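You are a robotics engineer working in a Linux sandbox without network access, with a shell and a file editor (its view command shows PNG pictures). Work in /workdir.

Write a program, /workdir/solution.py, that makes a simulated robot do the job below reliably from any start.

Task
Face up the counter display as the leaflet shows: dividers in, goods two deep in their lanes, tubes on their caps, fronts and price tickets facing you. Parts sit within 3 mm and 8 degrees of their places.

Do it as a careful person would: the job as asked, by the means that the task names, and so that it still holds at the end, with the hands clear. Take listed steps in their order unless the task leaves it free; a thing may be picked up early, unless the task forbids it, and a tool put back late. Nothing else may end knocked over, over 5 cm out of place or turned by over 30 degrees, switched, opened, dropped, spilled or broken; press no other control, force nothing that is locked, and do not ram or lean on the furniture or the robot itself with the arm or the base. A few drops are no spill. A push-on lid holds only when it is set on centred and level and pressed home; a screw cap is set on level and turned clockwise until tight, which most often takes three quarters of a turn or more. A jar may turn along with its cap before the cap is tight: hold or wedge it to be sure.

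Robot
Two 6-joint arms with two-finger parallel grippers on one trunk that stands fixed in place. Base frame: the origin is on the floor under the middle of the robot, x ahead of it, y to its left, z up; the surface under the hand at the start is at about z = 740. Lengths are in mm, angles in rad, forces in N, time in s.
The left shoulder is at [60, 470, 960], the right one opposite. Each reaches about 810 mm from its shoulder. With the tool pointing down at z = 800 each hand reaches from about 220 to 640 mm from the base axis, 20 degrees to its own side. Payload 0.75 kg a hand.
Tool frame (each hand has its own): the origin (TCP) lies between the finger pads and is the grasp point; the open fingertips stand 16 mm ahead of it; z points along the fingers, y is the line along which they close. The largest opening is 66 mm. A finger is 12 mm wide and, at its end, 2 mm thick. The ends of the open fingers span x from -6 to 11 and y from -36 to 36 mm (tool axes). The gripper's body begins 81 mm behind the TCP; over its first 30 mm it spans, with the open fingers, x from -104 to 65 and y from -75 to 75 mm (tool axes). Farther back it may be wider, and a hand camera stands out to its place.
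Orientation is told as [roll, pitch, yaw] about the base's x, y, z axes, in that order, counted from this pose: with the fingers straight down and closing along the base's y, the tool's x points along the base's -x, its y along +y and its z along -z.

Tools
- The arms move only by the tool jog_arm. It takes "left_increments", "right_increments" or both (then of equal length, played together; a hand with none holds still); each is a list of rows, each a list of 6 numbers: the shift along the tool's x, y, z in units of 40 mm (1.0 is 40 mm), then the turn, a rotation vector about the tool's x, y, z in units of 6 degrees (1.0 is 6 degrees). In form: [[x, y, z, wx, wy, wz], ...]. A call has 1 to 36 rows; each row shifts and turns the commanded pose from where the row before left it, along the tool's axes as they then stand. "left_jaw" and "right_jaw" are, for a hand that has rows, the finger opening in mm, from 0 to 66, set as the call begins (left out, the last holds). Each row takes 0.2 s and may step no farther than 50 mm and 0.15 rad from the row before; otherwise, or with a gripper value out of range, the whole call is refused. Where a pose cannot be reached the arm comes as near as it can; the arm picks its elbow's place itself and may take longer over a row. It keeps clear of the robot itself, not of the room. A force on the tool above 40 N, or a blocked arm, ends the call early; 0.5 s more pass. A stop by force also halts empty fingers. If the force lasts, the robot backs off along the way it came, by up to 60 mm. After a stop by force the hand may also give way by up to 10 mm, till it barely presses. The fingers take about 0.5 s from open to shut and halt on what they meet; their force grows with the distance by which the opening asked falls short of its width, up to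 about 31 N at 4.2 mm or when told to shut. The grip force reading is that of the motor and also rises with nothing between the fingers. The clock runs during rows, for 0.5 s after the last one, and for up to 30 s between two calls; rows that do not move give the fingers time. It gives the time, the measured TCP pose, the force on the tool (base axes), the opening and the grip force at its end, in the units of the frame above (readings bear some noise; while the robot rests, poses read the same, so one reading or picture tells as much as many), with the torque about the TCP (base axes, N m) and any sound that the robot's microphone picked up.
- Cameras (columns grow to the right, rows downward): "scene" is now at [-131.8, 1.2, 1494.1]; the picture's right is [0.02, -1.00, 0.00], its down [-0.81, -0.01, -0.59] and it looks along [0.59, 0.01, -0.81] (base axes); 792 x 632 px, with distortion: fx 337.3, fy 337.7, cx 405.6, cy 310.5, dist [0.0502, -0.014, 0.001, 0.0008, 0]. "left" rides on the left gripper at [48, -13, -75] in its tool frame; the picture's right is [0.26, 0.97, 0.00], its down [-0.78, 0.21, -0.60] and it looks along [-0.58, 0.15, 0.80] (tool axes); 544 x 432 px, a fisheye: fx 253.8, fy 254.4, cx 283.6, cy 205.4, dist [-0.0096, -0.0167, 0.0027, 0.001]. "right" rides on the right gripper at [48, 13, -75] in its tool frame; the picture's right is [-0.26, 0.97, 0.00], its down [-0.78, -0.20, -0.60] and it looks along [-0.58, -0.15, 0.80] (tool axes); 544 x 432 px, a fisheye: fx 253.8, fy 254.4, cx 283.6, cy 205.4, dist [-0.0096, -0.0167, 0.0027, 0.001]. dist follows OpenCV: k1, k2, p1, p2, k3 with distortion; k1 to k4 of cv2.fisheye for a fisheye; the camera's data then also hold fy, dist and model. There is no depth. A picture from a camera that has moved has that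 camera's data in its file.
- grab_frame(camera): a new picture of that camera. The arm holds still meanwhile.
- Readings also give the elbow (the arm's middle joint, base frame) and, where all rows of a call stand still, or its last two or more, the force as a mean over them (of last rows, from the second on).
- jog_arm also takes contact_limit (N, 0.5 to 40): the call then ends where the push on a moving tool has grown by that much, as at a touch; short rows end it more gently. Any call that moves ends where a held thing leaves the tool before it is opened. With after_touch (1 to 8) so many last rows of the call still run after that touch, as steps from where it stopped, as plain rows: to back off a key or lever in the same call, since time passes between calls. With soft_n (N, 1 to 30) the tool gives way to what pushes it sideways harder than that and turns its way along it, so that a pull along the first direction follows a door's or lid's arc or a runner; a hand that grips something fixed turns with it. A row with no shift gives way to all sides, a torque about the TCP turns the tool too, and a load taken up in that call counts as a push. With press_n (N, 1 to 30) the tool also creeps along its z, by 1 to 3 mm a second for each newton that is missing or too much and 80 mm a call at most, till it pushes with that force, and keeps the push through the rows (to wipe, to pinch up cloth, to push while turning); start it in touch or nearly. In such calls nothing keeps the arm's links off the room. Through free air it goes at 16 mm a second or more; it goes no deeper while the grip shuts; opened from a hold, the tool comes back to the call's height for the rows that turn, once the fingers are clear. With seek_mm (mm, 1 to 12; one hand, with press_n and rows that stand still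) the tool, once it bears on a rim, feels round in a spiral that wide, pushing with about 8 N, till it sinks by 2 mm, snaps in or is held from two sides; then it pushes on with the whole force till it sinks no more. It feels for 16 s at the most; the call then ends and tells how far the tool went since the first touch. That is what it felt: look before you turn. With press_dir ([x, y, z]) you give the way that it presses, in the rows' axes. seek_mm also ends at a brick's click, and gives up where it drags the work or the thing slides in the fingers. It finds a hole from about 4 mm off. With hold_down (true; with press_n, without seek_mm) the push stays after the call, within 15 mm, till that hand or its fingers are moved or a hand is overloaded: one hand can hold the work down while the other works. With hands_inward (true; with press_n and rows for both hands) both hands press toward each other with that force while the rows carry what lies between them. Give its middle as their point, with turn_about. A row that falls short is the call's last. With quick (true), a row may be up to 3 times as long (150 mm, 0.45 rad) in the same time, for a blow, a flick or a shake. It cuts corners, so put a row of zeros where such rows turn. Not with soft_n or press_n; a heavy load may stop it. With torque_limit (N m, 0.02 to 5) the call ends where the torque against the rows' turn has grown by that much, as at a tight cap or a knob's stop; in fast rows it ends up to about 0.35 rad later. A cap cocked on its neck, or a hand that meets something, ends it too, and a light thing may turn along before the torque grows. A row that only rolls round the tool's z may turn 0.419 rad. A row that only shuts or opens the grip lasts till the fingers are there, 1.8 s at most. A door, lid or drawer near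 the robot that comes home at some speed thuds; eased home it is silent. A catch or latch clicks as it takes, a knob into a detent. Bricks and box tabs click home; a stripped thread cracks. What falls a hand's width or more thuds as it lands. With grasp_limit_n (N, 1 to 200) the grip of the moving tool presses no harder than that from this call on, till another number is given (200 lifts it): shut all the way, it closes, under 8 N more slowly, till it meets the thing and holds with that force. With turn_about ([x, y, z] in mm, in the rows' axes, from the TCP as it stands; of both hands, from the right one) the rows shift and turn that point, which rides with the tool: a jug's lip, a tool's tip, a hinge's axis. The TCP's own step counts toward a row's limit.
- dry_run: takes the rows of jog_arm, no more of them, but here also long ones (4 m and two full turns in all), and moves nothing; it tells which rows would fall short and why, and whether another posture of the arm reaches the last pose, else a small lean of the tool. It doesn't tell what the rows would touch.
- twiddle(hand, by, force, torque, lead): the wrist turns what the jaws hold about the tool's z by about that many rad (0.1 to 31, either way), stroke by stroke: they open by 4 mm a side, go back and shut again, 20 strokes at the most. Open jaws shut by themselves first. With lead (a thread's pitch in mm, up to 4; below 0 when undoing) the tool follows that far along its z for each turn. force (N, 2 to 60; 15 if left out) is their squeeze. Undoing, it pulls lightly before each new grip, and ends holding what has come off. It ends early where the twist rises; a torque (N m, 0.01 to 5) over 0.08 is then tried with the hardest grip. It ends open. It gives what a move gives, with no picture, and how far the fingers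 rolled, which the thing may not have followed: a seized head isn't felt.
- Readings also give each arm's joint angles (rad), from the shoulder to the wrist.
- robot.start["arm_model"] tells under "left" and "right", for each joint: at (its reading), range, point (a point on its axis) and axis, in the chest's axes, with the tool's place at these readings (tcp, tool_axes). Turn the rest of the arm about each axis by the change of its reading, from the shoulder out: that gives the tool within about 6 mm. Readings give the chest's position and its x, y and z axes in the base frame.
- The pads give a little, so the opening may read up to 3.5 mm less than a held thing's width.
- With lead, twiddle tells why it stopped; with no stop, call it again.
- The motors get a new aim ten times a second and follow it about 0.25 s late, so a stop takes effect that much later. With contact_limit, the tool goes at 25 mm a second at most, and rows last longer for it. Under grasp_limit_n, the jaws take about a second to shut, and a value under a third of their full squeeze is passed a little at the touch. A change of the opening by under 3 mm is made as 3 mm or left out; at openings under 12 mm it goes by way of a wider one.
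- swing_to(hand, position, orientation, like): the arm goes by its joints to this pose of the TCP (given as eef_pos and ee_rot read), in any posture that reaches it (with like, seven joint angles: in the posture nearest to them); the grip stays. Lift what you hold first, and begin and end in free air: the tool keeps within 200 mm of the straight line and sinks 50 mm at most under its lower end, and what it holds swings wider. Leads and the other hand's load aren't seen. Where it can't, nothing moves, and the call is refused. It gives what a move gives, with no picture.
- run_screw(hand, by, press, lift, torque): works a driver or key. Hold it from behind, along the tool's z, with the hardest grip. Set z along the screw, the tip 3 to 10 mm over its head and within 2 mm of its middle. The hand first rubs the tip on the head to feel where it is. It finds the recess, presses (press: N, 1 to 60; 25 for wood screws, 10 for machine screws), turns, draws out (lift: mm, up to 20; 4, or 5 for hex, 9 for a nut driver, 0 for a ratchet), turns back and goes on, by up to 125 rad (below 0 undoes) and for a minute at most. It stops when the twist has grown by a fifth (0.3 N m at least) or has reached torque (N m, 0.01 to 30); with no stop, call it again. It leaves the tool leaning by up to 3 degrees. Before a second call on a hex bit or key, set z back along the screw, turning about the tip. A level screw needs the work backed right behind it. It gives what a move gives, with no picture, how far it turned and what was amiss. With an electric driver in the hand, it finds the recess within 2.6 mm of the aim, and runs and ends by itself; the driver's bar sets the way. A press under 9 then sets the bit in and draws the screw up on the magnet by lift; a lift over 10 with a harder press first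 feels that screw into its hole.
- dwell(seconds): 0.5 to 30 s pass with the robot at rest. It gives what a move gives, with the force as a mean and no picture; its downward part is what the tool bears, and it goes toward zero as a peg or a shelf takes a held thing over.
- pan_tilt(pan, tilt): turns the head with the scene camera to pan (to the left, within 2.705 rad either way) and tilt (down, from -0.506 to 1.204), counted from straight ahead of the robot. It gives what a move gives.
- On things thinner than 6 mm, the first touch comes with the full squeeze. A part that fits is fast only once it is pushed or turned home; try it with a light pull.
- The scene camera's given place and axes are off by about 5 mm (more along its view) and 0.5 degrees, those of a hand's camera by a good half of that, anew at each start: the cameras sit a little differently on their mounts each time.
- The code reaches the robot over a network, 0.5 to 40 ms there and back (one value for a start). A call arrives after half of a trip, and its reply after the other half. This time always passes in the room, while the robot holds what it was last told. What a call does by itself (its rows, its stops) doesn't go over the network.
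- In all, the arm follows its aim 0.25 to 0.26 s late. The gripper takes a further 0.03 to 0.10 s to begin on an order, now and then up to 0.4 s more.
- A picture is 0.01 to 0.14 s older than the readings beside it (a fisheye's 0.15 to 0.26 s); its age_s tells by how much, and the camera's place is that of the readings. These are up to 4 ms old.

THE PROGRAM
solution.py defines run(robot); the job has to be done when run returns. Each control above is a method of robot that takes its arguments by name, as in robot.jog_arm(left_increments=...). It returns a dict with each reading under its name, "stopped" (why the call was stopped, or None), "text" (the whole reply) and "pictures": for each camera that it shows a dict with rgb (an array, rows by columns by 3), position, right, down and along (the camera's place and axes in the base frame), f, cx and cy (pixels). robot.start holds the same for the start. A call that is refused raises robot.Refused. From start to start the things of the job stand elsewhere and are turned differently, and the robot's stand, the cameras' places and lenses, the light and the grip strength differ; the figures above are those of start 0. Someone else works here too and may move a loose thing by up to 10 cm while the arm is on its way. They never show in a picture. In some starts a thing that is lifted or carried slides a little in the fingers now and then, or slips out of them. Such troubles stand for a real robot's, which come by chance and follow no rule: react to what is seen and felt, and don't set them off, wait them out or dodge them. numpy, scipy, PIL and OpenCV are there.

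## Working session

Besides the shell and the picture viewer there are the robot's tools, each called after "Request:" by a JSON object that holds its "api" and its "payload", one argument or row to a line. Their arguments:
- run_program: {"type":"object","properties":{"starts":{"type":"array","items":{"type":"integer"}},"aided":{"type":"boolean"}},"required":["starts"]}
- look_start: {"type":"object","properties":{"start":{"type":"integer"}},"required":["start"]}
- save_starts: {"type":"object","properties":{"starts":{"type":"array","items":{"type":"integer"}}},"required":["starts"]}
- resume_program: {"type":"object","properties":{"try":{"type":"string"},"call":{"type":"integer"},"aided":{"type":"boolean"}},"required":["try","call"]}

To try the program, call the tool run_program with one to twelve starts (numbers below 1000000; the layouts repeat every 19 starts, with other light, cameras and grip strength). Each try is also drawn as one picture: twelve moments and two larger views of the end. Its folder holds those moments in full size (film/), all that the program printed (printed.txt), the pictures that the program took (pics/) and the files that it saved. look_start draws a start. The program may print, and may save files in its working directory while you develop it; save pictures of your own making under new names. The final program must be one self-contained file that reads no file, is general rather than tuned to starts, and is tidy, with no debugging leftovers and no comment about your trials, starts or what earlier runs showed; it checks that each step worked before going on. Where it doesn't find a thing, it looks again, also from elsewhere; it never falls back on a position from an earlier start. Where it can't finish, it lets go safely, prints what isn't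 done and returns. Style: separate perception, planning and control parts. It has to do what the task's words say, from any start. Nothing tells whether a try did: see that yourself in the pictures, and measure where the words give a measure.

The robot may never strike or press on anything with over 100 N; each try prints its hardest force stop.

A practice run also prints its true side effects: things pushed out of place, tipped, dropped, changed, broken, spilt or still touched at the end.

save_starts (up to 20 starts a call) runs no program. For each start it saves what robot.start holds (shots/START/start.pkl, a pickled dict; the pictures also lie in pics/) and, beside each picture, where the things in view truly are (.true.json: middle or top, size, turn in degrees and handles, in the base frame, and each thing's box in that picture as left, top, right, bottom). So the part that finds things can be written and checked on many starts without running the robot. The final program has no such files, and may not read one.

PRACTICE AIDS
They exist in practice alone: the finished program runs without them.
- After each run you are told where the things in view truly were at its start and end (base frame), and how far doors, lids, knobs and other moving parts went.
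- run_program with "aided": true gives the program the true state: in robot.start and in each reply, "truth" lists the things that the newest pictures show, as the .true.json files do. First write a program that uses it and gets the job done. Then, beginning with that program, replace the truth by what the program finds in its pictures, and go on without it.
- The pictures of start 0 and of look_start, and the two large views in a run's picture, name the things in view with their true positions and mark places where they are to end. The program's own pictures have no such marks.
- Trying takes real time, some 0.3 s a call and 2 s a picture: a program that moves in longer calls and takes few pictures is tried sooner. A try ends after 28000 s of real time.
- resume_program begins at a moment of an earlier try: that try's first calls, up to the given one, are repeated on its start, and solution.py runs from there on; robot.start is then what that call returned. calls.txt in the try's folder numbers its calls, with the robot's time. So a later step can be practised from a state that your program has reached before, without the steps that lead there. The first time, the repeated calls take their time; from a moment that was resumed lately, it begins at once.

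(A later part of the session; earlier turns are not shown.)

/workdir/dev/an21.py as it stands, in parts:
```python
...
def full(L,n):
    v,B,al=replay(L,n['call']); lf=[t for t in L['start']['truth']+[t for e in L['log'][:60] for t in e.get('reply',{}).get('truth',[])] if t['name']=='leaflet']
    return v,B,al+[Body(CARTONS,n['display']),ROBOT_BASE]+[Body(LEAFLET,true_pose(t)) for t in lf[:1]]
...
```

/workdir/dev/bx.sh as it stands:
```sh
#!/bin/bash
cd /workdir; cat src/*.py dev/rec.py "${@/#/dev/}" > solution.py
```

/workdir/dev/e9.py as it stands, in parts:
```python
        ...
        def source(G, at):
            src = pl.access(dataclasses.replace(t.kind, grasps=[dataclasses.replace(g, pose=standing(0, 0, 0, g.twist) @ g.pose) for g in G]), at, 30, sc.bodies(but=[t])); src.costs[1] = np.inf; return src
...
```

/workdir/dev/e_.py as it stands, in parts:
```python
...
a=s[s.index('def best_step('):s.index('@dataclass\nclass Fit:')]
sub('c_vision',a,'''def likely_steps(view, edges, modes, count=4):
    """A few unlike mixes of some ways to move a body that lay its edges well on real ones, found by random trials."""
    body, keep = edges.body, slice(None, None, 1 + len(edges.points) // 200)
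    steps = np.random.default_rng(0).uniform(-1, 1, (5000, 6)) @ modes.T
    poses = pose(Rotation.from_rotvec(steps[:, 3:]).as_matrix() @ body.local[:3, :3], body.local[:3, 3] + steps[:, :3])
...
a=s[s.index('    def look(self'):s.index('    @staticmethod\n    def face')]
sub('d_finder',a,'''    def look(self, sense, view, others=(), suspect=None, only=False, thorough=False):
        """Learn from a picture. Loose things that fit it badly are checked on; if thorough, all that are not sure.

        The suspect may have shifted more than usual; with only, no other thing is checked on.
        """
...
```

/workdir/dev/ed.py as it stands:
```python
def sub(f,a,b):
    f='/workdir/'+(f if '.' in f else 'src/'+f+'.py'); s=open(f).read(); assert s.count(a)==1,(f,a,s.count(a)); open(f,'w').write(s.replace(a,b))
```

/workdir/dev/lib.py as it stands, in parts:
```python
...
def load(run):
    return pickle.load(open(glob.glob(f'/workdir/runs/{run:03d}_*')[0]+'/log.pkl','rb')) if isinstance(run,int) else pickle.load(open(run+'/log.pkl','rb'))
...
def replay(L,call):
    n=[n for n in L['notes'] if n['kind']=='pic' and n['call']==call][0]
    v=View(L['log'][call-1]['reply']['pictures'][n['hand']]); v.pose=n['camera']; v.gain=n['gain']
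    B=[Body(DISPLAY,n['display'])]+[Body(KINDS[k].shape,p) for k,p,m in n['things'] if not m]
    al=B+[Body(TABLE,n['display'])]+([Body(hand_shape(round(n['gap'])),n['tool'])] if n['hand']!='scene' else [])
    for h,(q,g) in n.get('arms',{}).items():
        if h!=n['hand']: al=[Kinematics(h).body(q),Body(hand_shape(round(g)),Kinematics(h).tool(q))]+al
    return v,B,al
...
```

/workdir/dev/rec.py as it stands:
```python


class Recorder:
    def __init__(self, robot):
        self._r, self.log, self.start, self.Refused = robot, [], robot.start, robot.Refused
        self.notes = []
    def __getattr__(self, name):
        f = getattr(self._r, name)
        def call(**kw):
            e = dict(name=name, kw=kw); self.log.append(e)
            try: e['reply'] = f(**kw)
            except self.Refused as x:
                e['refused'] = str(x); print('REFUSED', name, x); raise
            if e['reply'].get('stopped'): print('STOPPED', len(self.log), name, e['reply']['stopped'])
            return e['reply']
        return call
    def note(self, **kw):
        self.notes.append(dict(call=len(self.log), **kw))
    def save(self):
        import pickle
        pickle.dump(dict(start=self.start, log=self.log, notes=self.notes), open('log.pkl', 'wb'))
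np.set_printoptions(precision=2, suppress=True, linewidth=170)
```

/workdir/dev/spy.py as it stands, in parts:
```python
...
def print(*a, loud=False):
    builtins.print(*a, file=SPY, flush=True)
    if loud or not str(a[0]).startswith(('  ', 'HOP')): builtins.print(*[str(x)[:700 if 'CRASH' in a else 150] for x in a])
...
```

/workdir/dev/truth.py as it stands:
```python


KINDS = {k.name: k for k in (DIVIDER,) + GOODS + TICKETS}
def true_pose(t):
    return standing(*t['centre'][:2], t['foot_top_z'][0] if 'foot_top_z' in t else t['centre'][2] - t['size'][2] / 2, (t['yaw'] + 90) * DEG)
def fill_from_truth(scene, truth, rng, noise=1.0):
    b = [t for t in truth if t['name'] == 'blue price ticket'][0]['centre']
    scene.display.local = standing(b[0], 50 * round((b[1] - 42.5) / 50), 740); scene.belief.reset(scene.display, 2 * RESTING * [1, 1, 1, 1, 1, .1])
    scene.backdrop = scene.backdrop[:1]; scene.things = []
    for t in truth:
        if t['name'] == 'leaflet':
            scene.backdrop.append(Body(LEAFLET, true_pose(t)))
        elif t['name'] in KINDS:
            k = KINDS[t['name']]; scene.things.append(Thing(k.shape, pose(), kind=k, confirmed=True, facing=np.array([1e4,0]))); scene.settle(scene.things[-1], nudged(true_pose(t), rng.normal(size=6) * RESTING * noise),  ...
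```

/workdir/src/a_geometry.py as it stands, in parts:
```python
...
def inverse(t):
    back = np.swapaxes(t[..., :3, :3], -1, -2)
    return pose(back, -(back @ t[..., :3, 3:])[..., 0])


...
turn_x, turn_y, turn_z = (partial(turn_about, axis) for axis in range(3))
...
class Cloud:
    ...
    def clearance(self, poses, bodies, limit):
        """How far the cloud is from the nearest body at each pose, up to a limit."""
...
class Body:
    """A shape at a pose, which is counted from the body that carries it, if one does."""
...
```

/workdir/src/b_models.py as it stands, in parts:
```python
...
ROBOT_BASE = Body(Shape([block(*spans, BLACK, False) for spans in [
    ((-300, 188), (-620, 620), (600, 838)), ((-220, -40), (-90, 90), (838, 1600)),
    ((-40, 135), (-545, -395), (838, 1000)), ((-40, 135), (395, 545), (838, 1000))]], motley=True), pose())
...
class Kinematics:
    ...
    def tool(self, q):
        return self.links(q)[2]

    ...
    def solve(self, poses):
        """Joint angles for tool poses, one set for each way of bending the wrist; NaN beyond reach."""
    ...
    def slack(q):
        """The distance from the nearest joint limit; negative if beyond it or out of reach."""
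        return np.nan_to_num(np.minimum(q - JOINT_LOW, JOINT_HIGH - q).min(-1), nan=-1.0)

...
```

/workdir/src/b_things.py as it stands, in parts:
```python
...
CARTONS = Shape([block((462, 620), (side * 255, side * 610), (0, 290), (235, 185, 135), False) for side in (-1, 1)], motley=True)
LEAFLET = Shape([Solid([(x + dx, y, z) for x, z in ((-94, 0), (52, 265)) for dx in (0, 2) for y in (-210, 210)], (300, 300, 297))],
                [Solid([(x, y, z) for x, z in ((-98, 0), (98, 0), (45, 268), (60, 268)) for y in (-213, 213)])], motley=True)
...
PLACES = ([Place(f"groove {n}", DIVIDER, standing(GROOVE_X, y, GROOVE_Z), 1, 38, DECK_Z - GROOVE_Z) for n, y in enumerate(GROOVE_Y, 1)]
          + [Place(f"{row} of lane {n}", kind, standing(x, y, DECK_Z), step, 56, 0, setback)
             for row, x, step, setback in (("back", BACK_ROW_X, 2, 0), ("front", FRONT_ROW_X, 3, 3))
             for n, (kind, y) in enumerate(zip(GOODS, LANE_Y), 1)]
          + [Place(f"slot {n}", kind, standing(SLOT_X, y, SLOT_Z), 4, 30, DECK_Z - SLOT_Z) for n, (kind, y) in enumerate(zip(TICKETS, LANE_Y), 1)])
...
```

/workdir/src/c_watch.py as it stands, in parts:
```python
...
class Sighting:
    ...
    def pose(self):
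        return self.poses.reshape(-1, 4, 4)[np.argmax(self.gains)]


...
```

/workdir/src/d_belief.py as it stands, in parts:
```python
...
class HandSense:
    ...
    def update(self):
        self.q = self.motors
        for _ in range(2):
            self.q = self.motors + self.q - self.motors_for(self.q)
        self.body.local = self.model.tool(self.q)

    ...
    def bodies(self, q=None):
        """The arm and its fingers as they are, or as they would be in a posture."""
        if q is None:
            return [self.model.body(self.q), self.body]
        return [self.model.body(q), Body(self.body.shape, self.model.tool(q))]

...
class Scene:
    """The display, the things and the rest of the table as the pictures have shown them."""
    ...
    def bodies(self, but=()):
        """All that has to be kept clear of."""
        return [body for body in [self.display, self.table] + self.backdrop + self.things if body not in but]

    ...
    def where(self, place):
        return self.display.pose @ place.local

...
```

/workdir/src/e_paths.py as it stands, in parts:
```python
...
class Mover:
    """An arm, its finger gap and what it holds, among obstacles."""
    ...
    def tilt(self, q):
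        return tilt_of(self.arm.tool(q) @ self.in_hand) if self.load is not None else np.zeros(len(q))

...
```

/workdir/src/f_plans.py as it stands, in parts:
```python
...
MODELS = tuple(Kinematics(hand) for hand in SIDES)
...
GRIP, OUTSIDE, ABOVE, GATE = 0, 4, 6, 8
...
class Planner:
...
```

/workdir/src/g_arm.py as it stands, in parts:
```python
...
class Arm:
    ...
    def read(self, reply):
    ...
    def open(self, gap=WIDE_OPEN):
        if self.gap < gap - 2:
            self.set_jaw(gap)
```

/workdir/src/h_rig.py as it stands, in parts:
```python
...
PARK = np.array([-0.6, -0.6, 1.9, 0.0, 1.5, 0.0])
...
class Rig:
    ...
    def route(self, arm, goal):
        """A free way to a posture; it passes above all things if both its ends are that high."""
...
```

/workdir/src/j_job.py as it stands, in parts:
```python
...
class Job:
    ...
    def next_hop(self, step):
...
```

```bash
cd /workdir && sed -n 405,445p runs/021_start30/spy.txt; cat dev/q.py; python dev/q.py "calls('/workdir/runs/021_start30',800,816)"
```

```text
  touch: pressure 0.9 -> 5.7 in 1, height 0.8 off -0.6 -1.0
  #771 l d 0.3/0.1 [D89 *nt63] err -0.4 -0.1 -0.0 yaw 0.7 tilt 0/0.1 at 137.0 39.9 30.0 1.3s
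  #772 r d 0.1/0.0 [D83 *nt79 wt29] err -0.4 0.0 -0.0 yaw 0.7 tilt 0/0.1 at 137.0 40.0 30.0 2.2s
  #774 l d 0.3/0.0 [D90 *nt66] err -0.4 0.0 -0.0 yaw 0.6 tilt 0/0.1 at 137.0 40.0 30.0 1.1s
  #775 r d 0.1/0.0 [D83 *nt81 wt30] err -0.5 0.1 0.0 yaw 0.6 tilt 0/0.1 at 136.9 40.1 30.0 1.8s
  PLACED believed 0.1 0.1 0.0 1/0 true 0.6 0.0 0.0 0/0
HOP #775 t=1761 orange tube        [ 616. -401.] -> spot             ( -74 -110   -3) r h 92 tilt 62 az 105 lift 30 tw 0 lean 0 cost 9.9
  #780 s d 0.0/0.0 [D93]  0.4s
  #781 r d 0.6/0.1 [D79 *ot66] err 1.3 -1.9 -0.1 yaw 0.1 tilt 0/0.0 at 208.8 -346.7 -0.1 0.7s
  #783 r d 0.4/0.1 [*ot55] err 1.1 -1.7 -0.1 yaw 0.1 tilt 0/0.0 at 208.7 -346.5 -0.1 1.7s
  holds: gap 37.7 (width 36.7) grip 33.2
  watcher far 425 az -63 elev 15 across 0.40
  #794 r d 0.7/0.2 [] err 0.7 -1.5 -1.4 yaw -0.2 tilt 1/0.3 at 176.7 -317.9 54.6 in hand -1.0 0.0 0.5|-0.0 -0.2 0.1 0.1s
  #795 l d 0.6/0.1 [D93 *ot85] err 1.2 -1.7 -0.7 yaw -0.2 tilt 1/0.6 at 177.8 -318.5 55.3 in hand -0.2 -0.1 0.7|-0.0 0.2 0.1 0.8s
  #797 r d 0.3/0.0 [] err 1.3 -1.1 0.1 yaw -0.5 tilt 1/0.4 at 207.4 -348.3 12.2 in hand -0.2 -0.1 0.7|-0.0 0.2 0.1 0.0s
  #798 l d 0.5/0.1 [D92 *ot92] err 1.3 -1.2 -0.4 yaw -0.5 tilt 1/0.4 at 207.4 -348.4 11.6 in hand -0.5 -0.1 0.8|-0.1 0.3 0.2 0.9s
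  touch: pressure -0.5 -> 3.8 in 1, height 0.3 off -1.3 -0.6
  #803 r d 0.1/0.0 [*ot61] err 0.1 -1.0 -0.1 yaw 1.2 tilt 0/0.0 at 206.6 -346.8 -0.1 0.1s
  #804 l d 0.7/0.1 [D91 *ot93] err 0.3 -1.0 -0.1 yaw 1.2 tilt 0/0.0 at 206.8 -346.8 -0.1 0.8s
  #806 r d 0.6/0.1 [D77 *ot68] err 0.3 -1.3 -0.1 yaw 1.1 tilt 0/0.0 at 206.8 -347.2 -0.1 0.2s
  #807 l d 0.3/0.0 [D93 *ot82] err 0.4 -1.3 -0.1 yaw 1.1 tilt 0/0.0 at 206.9 -347.2 -0.1 0.8s
  TROUBLE #808 the right arm finds no free way
Trying anew, for the right arm finds no free way.
HOP #808 t=1845 orange tube        [ 614. -401.] -> spot             ( -74 -110   -3) r h 92 tilt 62 az 105 lift 30 tw 0 lean 0 cost 10.0
  TROUBLE #812 the right arm finds no free way
Trying anew, for the right arm finds no free way.
HOP #812 t=1867 orange tube        [ 614. -401.] -> spot             ( -74 -110   -3) r h191 tilt 25 az  90 lift 30 tw 0 lean 0 cost 10.8
  #816 s d 0.0/0.0 [D93 *ot92]  0.3s
  #817 r d 0.7/0.2 [*ot47] err 0.5 -1.3 -0.1 yaw 1.0 tilt 0/0.0 at 207.0 -347.1 -0.1 0.7s
  #819 r d 0.6/0.1 [*ot40] err 0.5 -1.2 -0.1 yaw 1.0 tilt 0/0.0 at 207.0 -347.1 -0.1 0.9s
  holds: gap 6.9 (width 6.0) grip 32.8
  watcher far 221 az -18 elev 18 across 0.92
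  #829 r d 0.6/0.1 [D74 gsb43 wt31] err -0.5 1.1 1.1 yaw 1.6 tilt 1/0.2 at -74.2 -126.8 76.1 in hand 0.1 0.0 1.0|0.3 -0.1 -0.5 1.5s
  #830 l d 1.8/0.2 [D82 *ot86] err -0.1 0.2 0.5 yaw 1.7 tilt 1/0.5 at -73.6 -127.2 75.5 in hand 1.4 -0.2 0.9|0.3 -0.3 -0.6 1.1s
  #832 r d 0.2/0.0 [D81 wt46] err -0.2 -0.3 0.4 yaw 0.8 tilt 0/0.4 at -72.4 -107.1 13.4 in hand 1.4 -0.2 0.9|0.3 -0.4 -0.6 1.3s
  #833 l d 0.7/0.1 [D82 *ot82] err 0.3 0.4 -0.3 yaw 0.9 tilt 0/0.5 at -71.8 -106.4 12.7 in hand 1.2 -0.3 1.7|0.4 -0.4 -0.7 0.9s
  touch: pressure -0.5 -> 3.7 in 1, height 0.1 off -1.1 -0.1
  #838 r d 0.3/0.1 [D75 *ot51 gsb45 wt41] err -0.9 -0.5 0.1 yaw 0.5 tilt 0/0.1 at -74.6 -109.6 0.1 1.1s
  #839 l d 1.1/0.1 [D81 *ot92] err -0.6 -0.0 0.0 yaw 1.0 tilt 0/0.1 at -74.3 -109.1 0.0 0.9s
  #841 r d 0.1/0.0 [D72 *ot66 gsb47 wt39] err -0.6 -0.0 0.0 yaw 0.8 tilt 0/0.1 at -74.3 -109.1 0.0 1.1s
  #842 l d 0.4/0.0 [D82 *ot93] err -0.5 -0.1 0.1 yaw 1.0 tilt 0/0.1 at -74.2 -109.2 0.1 0.9s
import sys; exec(open('/workdir/dev/lib.py').read()); exec(sys.argv[1])
800 jog_a r 8  pos  607.0 -404.6  834.3 rot    4.9   62.6  144.2 F    3.3    0.4    0.3 gap 37.5 33.0  
801 jog_a r 4 66.0 pos  607.0 -404.7  834.3 rot    4.9   62.6  144.1 F    0.2   -0.2   -0.1 gap 65.5 0.1  
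802 jog_a r 11  pos  574.7 -379.5  852.2 rot    5.7   62.5  144.5 F    2.0    1.3   -0.7 gap 65.5 0.0  
803 pic
804 pic
805 jog_a r 11  pos  542.9 -353.8  871.2 rot    7.0   62.5  145.5 F    0.2    0.0   -1.5 gap 65.5 0.0  
806 pic
807 pic
808 jog_a r 11  pos  541.0 -354.2  914.2 rot    8.4   62.3  146.3 F   -2.7   -0.4   -0.1 gap 65.5 0.1  
809 jog_a l 11  pos  439.9 -108.5 1062.0 rot   94.8   34.7 -127.6 F    0.1    0.2   -0.5 gap 66.0 0.0  
810 jog_a l 33  pos  396.9  481.0 1116.9 rot    7.7  -20.5   20.3 F    0.4   -0.3   -0.8 gap 66.0 0.1  
811 jog_a l 12  pos  254.7  611.1 1131.0 rot    3.3  -19.6   33.0 F    1.1   -1.5   -1.6 gap 66.0 0.0  
812 jog_a r 11  pos  516.0 -334.0  944.6 rot    9.6   62.0  147.3 F    0.1    0.1   -1.5 gap 65.5 0.0  
813 jog_a r 4 28.0 pos  516.2 -333.9  945.0 rot    9.4   62.1  147.1 F    0.7    0.0   -0.7 gap 27.6 0.0  
814 jog_a r 36  pos  591.6 -365.8 1008.7 rot    0.8  -24.2  -51.4 F   -9.4   -2.4   -2.9 gap 27.6 0.0  
815 jog_a r 4  pos  591.2 -367.1 1009.7 rot    0.5  -24.3  -51.3 F    3.0    0.9    0.5 gap 27.6 0.0  
816 pic
```

```bash
cd /workdir && cat > dev/an24.py <<'EOF'
import sys; exec(open('/workdir/dev/an21.py').read().split("if __name__")[0])
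def scene_at(L,call):
    n=[n for n in L['notes'] if n['kind']=='pic' and n['call']<=call][-1]; v,B,al=full(L,n)
    sc=Scene(); sc.display.local=n['display']; sc.backdrop+=[a for a in al if a.shape is LEAFLET]
    for t,(k,p,m) in zip(sc.things,n['things']):
        t.local=p; t.missing=m; t.confirmed=True
        for pl in PLACES:
            if pl.kind is t.kind and np.linalg.norm(sc.where(pl)[:3,3]-p[:3,3])<8: t.place=pl
    for h in sc.hands: h.motors=n['arms'][h.name][0]; h.update()
    return sc
if __name__=='__main__':
    L=load('/workdir/runs/021_start30'); sc=scene_at(L,807); rng=np.random.default_rng(0); P=Planner(sc,rng)
    jobs=[(t,p) for p in PLACES if p.step==3 and all(t.place is not p for t in sc.things) for t in sc.things if t.kind is p.kind and t.place is None]
    hop=P.next_hop(jobs); print(hop.thing.kind.name,hop.cost,hop.source.postures[[OUTSIDE,GATE]],hop.target.postures[GATE])
    for c in (790,793,808): print(c,np.delete(L['log'][c-1]['reply']['right_joint angles'],2) if 'right_joint angles' in L['log'][c-1]['reply'] else '')
    q=np.delete(L['log'][807]['reply']['right_joint angles'],2)
    m=Mover(MODELS[1],sc.bodies()+sc.hands[0].bodies(PARK),66)
    print(m.clearance(np.array([q,hop.source.postures[OUTSIDE]])), m.route(q,hop.source.postures[OUTSIDE],rng))
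    for b in m.bodies: 
        c=Mover(MODELS[1],[b],66).clearance(np.array([q,hop.source.postures[OUTSIDE]]))
        if c.min()<30: print(getattr(b,'kind',None) and b.kind.name,b.centre,c)
EOF
export OMP_NUM_THREADS=1 OPENBLAS_NUM_THREADS=1; python dev/an24.py; python dev/q.py "calls('/workdir/runs/021_start30',784,799)"
```

```text
orange tube 9.875955994796264 [[ 0.57  0.56  1.81  1.71 -1.    2.24]
 [ 0.49  0.56  1.75  1.7  -0.95  2.16]] [0.32 0.3  2.26 1.46 1.05 0.67]
790 [ 0.51  0.57  1.73  1.73 -1.01  2.14]
793 [ 0.51  0.57  1.73  1.73 -1.02  2.14]
808 [ 0.59  0.49  1.78  1.83 -1.11  2.07]
[30. 30.] [[ 0.57  0.56  1.81  1.71 -1.    2.24]]
784 jog_a r 5  pos  582.9 -384.8  850.1 rot    4.2   63.0  143.6 F   -1.1   -0.5    0.1 gap 65.8 0.0  
785 jog_a r 10  pos  606.6 -404.6  832.7 rot    4.3   62.6  143.6 F   -2.8   -0.5    0.0 gap 65.8 0.1  
786 jog_a r 5  pos  608.1 -403.9  834.0 rot    4.1   62.9  143.6 F   -2.4   -0.1   -0.7 gap 65.8 0.0  
787 jog_a r 4 0.0 pos  608.4 -403.6  834.2 rot    4.0   62.9  143.6 F   -1.6   -0.9    0.2 gap 37.7 33.0  
788 jog_a r 16  pos  570.7 -376.7  882.5 rot    5.9   62.3  144.8 F    1.0    0.0   -3.6 gap 37.7 33.2  
789 jog_a r 7  pos  575.4 -376.2  887.9 rot    3.8   62.9  143.0 F   -0.1    0.0   -3.0 gap 37.7 32.9  
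790 jog_a l 14  pos  383.5  496.3  945.9 rot   12.3  -14.3   20.4 F    1.6   -0.2   -0.3 gap 28.3 0.1  
791 jog_a l 34  pos  445.1 -119.7 1047.0 rot   94.5   34.8 -127.5 F    0.4   -0.1   -0.8 gap 28.3 0.0  
792 jog_a l 10  pos  449.6 -125.8  920.5 rot   83.4   38.4 -134.3 F   -0.4    0.1   -0.7 gap 28.3 0.0  
793 jog_a l 4 66.0 pos  449.5 -125.9  920.8 rot   83.4   38.4 -134.3 F   -0.4   -0.5   -0.7 gap 66.0 0.1  
794 pic
795 pic
796 jog_a r 15  pos  606.8 -405.6  845.5 rot    5.1   62.4  143.9 F   -0.2   -0.2   -2.2 gap 37.7 33.2  
797 pic
798 pic
799 jog_a r 8  pos  606.9 -404.7  837.2 rot    4.4   62.4  143.6 F   -1.4   -1.1   -2.0 gap 37.7 33.4  
```

```bash
cd /workdir && cat > dev/an25.py <<'EOF'
import sys; exec(open('/workdir/dev/an24.py').read().split("if __name__")[0])
L=load('/workdir/runs/021_start30'); sc=scene_at(L,807); rng=np.random.default_rng(0); P=Planner(sc,rng)
jobs=[(t,p) for p in PLACES if p.step==3 and all(t.place is not p for t in sc.things) for t in sc.things if t.kind is p.kind and t.place is None]
hop=P.next_hop(jobs)
q=np.delete(L['log'][807]['reply']['right_joint angles'],2); o=hop.source.postures[OUTSIDE]; flip=MODELS[1].solve(MODELS[1].tool(o))[0]
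m=Mover(MODELS[1],sc.bodies()+sc.hands[0].bodies(PARK),66)
ml=Mover(MODELS[1],sc.bodies(but=[hop.thing])+sc.hands[0].bodies(PARK),38,hop.thing.kind.cloud,inverse(hop.grasp.pose))
def test(name):
    for mv,a,b in ((m,q,flip),(ml,hop.source.postures[GATE],hop.target.postures[GATE])):
        t0=time.time(); rs=[mv.route(a,b,np.random.default_rng(k)) for k in range(6)]
        print(name,[None if r is None else (len(r),round(float(np.abs(np.diff(np.vstack([a,r]),axis=0)).max(1).sum()),1),round(float(mv.tilt(np.vstack([np.linspace(x,y,20) for x,y in zip(np.vstack([a,r]),r)])).max()),2)) for r in rs],'%.1fs'%((time.time()-t0)/6),flush=True)
test('old')
def waypoints(self, a, b, count, rng):
        ends = self.arm.tool(np.array([a, b]))
        mix = rng.random((count, 1))
        places = ends[0, :3, 3] * mix + ends[1, :3, 3] * (1 - mix) + rng.normal(0, 1, (count, 3)) * [90, 90, 0]
        places[:, 2] = rng.uniform(ends[:, 2, 3].min(), 1220, count)
        scale = rng.choice([0.2, 0.8, 2.0], count)
        turns = turn_z(rng.normal(0, scale)) @ turn_y(rng.normal(0, 0.15, count)) @ turn_x(rng.normal(0, 0.15, count))
        q = self.arm.solve(pose(turns @ ends[rng.integers(2, size=count), :3, :3], places)).reshape(-1, 6)
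        raised = np.array([a, b])[rng.integers(2, size=count // 5)]
        raised[:, 1:3] += rng.normal((-0.3, 0.1), 0.2, (len(raised), 2))
        wrists = np.array([a, b])[rng.integers(2, size=count // 2)]
        wrists[:, :3] = rng.uniform((-0.3, -0.7, 1.3), (1.3, 0.4, 2.7), (len(wrists), 3))
        wrists[:, 4] *= rng.uniform(-0.3, 1, len(wrists))
        q = np.vstack([q, raised, wrists])
        return q[self.arm.slack(q) > 0.03]
Mover.waypoints=waypoints
test('new')
EOF
export OMP_NUM_THREADS=1 OPENBLAS_NUM_THREADS=1; python dev/an25.py
```

```text
Traceback (most recent call last):
  File "/workdir/dev/an25.py", line 1, in <module>
    import sys; exec(open('/workdir/dev/an24.py').read().split("if __name__")[0])
                ~~~~^^^^^^^^^^^^^^^^^^^^^^^^^^^^^^^^^^^^^^^^^^^^^^^^^^^^^^^^^^^^^
  File "<string>", line 1
    import sys; exec(open('/workdir/dev/an21.py').read().split("
                                                               ^
SyntaxError: unterminated string literal (detected at line 1)
```

```bash
cd /workdir && cat >> dev/lib.py <<'EOF'
def full(L,n):
    v,B,al=replay(L,n['call']); lf=[t for t in L['start'].get('truth',[])+[t for e in L['log'][:60] for t in e.get('reply',{}).get('truth',[])] if t['name']=='leaflet']
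    return v,B,al+[Body(CARTONS,n['display']),ROBOT_BASE]+[Body(LEAFLET,true_pose(t)) for t in lf[:1]]
def scene_at(L,call):
    n=[n for n in L['notes'] if n['kind']=='pic' and n['call']<=call][-1]; v,B,al=full(L,n)
    sc=Scene(); sc.display.local=n['display']; sc.backdrop+=[a for a in al if a.shape is LEAFLET]
    for t,(k,p,m) in zip(sc.things,n['things']):
        t.local=p; t.missing=m; t.confirmed=True
        for pl in PLACES:
            if pl.kind is t.kind and np.linalg.norm(sc.where(pl)[:3,3]-p[:3,3])<8: t.place=pl
    for h in sc.hands: h.motors=n['arms'][h.name][0]; h.update()
    return sc
EOF
sed -i "1s#.*#import sys; exec(open('/workdir/dev/lib.py').read())#" dev/an25.py
export OMP_NUM_THREADS=1 OPENBLAS_NUM_THREADS=1; python dev/an25.py
```

```text
old [(2, 4.7, 0.0), (2, 3.7, 0.0), (2, 3.6, 0.0), (2, 3.6, 0.0), (2, 3.6, 0.0), (2, 3.6, 0.0)] 3.6s
old [(3, 2.3, 0.3), (2, 2.4, 0.3), (3, 2.7, 0.27), (2, 2.3, 0.33), (2, 2.1, 0.32), (3, 2.3, 0.3)] 1.4s
new [(2, 4.4, 0.0), (2, 3.7, 0.0), (2, 4.2, 0.0), (2, 3.8, 0.0), None, (2, 3.8, 0.0)] 3.5s
new [(3, 2.5, 0.55), (3, 2.4, 0.58), (3, 2.7, 0.27), (3, 2.4, 0.31), (3, 2.5, 0.55), (3, 2.4, 0.3)] 1.5s
```

```bash
cd /workdir && cat > /tmp/e2.py <<'EOF'
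from ed import sub
sub('e_paths','((0, 28, 0.4), (100, 28, 0.4), (250, 22, 0.7), (400, 14, 1.2))','((0, 28, 0.4), (100, 28, 0.4), (250, 22, 0.7), (400, 14, 1.2), (600, 13, 1.2))')
EOF
PYTHONPATH=dev python /tmp/e2.py; grep -H "left the tool" runs/*/printed.txt | cut -c1-220; ls runs | wc -l; ls runs | cut -c1-3 | uniq -c | tail -9
```

```text
runs/017_start5/printed.txt:STOPPED 735 jog_arm stopped in row 8 (left hand): the held thing left the tool; the commanded pose is now the measured one
runs/017_start5/printed.txt:Not done: the left arm was stopped: stopped in row 8 (left hand): the held thing left the tool; the commanded pose is now the measured one
runs/018_start0/printed.txt:STOPPED 684 jog_arm stopped in row 6 (left hand): the held thing left the tool; the commanded pose is now the measured one
runs/018_start0/printed.txt:Trying anew, for the left arm was stopped: stopped in row 6 (left hand): the held thing left the tool; the commanded pose is now the measured one.
runs/018_start4/printed.txt:STOPPED 743 jog_arm stopped in row 6 (left hand): the held thing left the tool; the commanded pose is now the measured one
runs/018_start4/printed.txt:Trying anew, for the left arm was stopped: stopped in row 6 (left hand): the held thing left the tool; the commanded pose is now the measured one.
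runs/020_start5/printed.txt:STOPPED 467 jog_arm stopped in row 8 (right hand): the held thing left the tool; the commanded pose is now the measured one
runs/020_start5/printed.txt:Trying anew, for the right arm was stopped: stopped in row 8 (right hand): the held thing left the tool; the commanded pose is now the measured one.
51
      1 013
     10 014
      3 015
      1 016
      5 017
      5 018
      5 019
      5 020
      5 021
```

```bash
cd /workdir && for r in 017_start5:735 018_start0:684 018_start4:743 020_start5:467; do d=${r%:*}; c=${r#*:}; echo == $d; python dev/q.py "calls('/workdir/runs/$d',$c-1,$c+1)"; grep -A4 -B4 "^STOPPED $c" runs/$d/spy.txt | cut -c1-170; done
```

```text
== 017_start5
734 jog_a l 4 0.0 pos  558.8  -18.9  963.3 rot   46.5   87.6  136.5 F   -4.9    2.9   -0.2 gap 4.5 32.6  
735 jog_a l 18  pos  558.3  -18.8 1016.1 rot   46.7   88.6  136.6 F   -0.2   -0.7   -0.1 gap 0.0 24.8 stopped in row 8 (left hand): the held thing left the tool; the commanded pose is now the measured one 
  PLACED: off 4.5 mm 1.2 deg
HOP #727 t=1455 orange tube        [553. -26.] -> front of lane 1  ( 137  120    0) l h184 tilt 86 az  90 lift 56 tw 0 lean 0 cost 3.8
  #730 l d 0.0/0.1 [D91 *ot67] err   6.2   2.1   0.9 yaw  -1.0 tilt 0/0.0 at 140.9 121.9  30.0 1.1s
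  #732 l d 0.5/0.1 [D87 *ot63] err   6.1   2.3   0.9 yaw  -1.1 tilt 0/0.0 at 140.8 122.1  30.0 1.3s
STOPPED 735 jog_arm stopped in row 8 (left hand): the held thing left the tool; the commanded pose is now the measured one
Not done: the left arm was stopped: stopped in row 8 (left hand): the held thing left the tool; the commanded pose is now the measured one
END calls 735 t 1472 real 1593 cpu 323
== 018_start0
683 jog_a l 14  pos  371.0  464.7  887.3 rot    9.5   56.2  113.4 F    2.8    0.4   -4.3 gap 48.6 31.3  
684 jog_a l 13  pos  473.6  411.7  888.1 rot    4.9   51.0  121.4 F   -0.9    0.1    0.8 gap 12.1 31.6 stopped in row 6 (left hand): the held thing left the tool; the commanded pose is now the measured one 
685 swing l 0  pos  473.4  411.7  888.0 rot    4.9   51.0  121.3 F   -1.0   -0.6   -2.3 gap 12.1 31.1  
  #675 s d 0.0/0.0 [D95 *nt79]  0.3s
  #676 l d 0.5/0.2 [*nt84] err -0.6 0.8 -0.1 yaw 0.7 tilt 0/0.0 at -23.8 483.7 -0.1 0.3s
  #678 l d 0.4/0.1 [*nt76] err -0.7 0.9 -0.1 yaw 0.7 tilt 0/0.0 at -23.9 483.8 -0.1 0.3s
  holds: gap 48.6 (width 49.9) grip 31.3
STOPPED 684 jog_arm stopped in row 6 (left hand): the held thing left the tool; the commanded pose is now the measured one
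  #687 l d 0.1/0.0 [] err 15.8 -40.2 61.0 yaw -60.3 tilt 15/1.4 at -30.8 525.7 63.1 in hand 0.7 0.0 -0.5|-0.1 -0.1 0.1 0.0s
  #689 l d 0.1/0.0 [] err 22.3 -67.8 38.5 yaw -57.4 tilt 55/0.4 at -23.0 484.0 13.5 in hand 0.7 0.0 -0.5|-0.1 -0.1 0.1 0.0s
  touch: pressure -0.9 -> 5.5 in 1, height 2.7 off 0.4 -0.7
  #694 l d 0.2/0.0 [D95] err -16.5 -80.6 80.9 yaw 32.0 tilt 96/0.0 at -23.4 483.0 -0.1 [nt LOST] 1.0s
== 018_start4
742 jog_a l 4 0.0 pos  336.1 -184.6  930.6 rot   -3.5   60.7   90.6 F   -0.5    1.3    0.0 gap 6.5 33.4  
743 jog_a l 14  pos  339.3 -179.2  973.1 rot   -4.4   61.4   90.0 F   -4.1    6.7    0.0 gap 0.0 25.5 stopped in row 6 (left hand): the held thing left the tool; the commanded pose is now the measured one 
744 swing l 0  pos  340.5 -178.6  973.2 rot   -4.2   61.4   90.4 F    2.6   -4.7   -0.6 gap 0.0 25.7  
HOP #731 t=1402 navy tube          [ 343. -188.] -> front of lane 2  ( 137   40    0) l h194 tilt 62 az  90 lift 30 tw 0 lean 0 cost 4.4
  #735 s d 0.0/0.0 [D100 *nt87]  0.2s
  #736 l d 0.8/0.2 [D71 *nt58] err 0.8 0.1 -0.3 yaw -0.3 tilt 0/0.2 at -22.5 -287.6 -0.3 0.7s
  #738 l d 0.8/0.1 [D55 *nt55] err 0.8 0.3 -0.3 yaw -0.2 tilt 0/0.2 at -22.6 -287.4 -0.3 0.8s
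STOPPED 743 jog_arm stopped in row 6 (left hand): the held thing left the tool; the commanded pose is now the measured one
  TROUBLE #745 the left arm was stopped: stopped in row 6 (left hand): the held thing left the tool; the commanded pose is now the measured one
Trying anew, for the left arm was stopped: stopped in row 6 (left hand): the held thing left the tool; the commanded pose is now the measured one.
  #747 l d 2.3/0.4 []  [nt JUMP 5] 0.7s
HOP #747 t=1438 navy tube          [ 344. -186.] -> front of lane 2  ( 137   40    0) l h194 tilt 62 az  90 lift 30 tw 0 lean 0 cost 4.7
== 020_start5
466 jog_a r 4 0.0 pos  388.0  153.1  857.4 rot   -6.9   61.8 -100.9 F   -1.0   -0.2    0.1 gap 48.4 32.6  
467 jog_a r 16  pos  390.4  139.1  900.4 rot   -6.5   62.3 -100.4 F   -0.4   -1.1    0.7 gap 0.0 25.9 stopped in row 8 (right hand): the held thing left the tool; the commanded pose is now the measured one 
468 swing r 0  pos  390.2  138.8  899.9 rot   -6.3   62.1 -100.3 F    1.0    2.4   -3.1 gap 0.0 26.0  
HOP #453 t=1043 green serum box    [388. 158.] -> front of lane 4  ( 137 -120    0) r h116 tilt 62 az   0 lift 30 tw 0 lean 0 cost 6.4
  #459 s d 0.0/0.0 [D87 *gsb89]  0.3s
  #460 r d 0.6/0.2 [D64 *gsb97] err 0.0 0.6 0.5 yaw 0.2 tilt 0/0.2 at -26.0 305.6 0.0 0.2s
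  #462 r d 0.2/0.0 [D85 *gsb94] err -0.0 0.5 0.5 yaw 0.2 tilt 0/0.2 at -26.0 305.6 0.0 0.2s
STOPPED 467 jog_arm stopped in row 8 (right hand): the held thing left the tool; the commanded pose is now the measured one
  TROUBLE #469 the right arm was stopped: stopped in row 8 (right hand): the held thing left the tool; the commanded pose is now the measured one
Trying anew, for the right arm was stopped: stopped in row 8 (right hand): the held thing left the tool; the commanded pose is now the measured one.
  #472 r d 0.7/0.1 [D74 gsb35]  [gsb TURN 163] [gsb JUMP 32] 1.9s
  #474 r d 0.3/0.0 [D84]  [gsb TURN 167] [gsb JUMP 14] 2.0sTraceback (most recent call last):
  File "/workdir/dev/q.py", line 1, in <module>
    import sys; exec(open('/workdir/dev/lib.py').read()); exec(sys.argv[1])
                                                          ~~~~^^^^^^^^^^^^^
  File "<string>", line 1, in <module>
  File "<string>", line 48, in calls
IndexError: list index out of range
```

```bash
cd /workdir && export OMP_NUM_THREADS=1 OPENBLAS_NUM_THREADS=1; ls shots | tr '\n' ' '; (timeout 550 python -u dev/fake.py 12 > /tmp/a.txt 2>&1 & timeout 550 python -u dev/fake.py 13 0.01 > /tmp/b.txt 2>&1; wait); tail -5 /tmp/a.txt; tail -8 /tmp/b.txt; dev/bx.sh spy.py; python -m pyflakes solution.py 2>&1 | head
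```

```text
0 1 10 11 12 13 14 15 16 17 18 2 3 4 5 6 7 8 9 The display is faced up.
END calls 504 hops 24 t 1521 real 103 cpu 101
STOPPED 339 jog_arm fake stop
Trying anew, for the right arm was stopped: fake stop.
STOPPED 394 jog_arm fake stop
Trying anew, for the right arm was stopped: fake stop.
STOPPED 412 jog_arm fake stop
Trying anew, for the left arm was stopped: fake stop.
The display is faced up.
END calls 584 hops 29 t 1754 real 117 cpu 115
python3.13: No module named pyflakes
```

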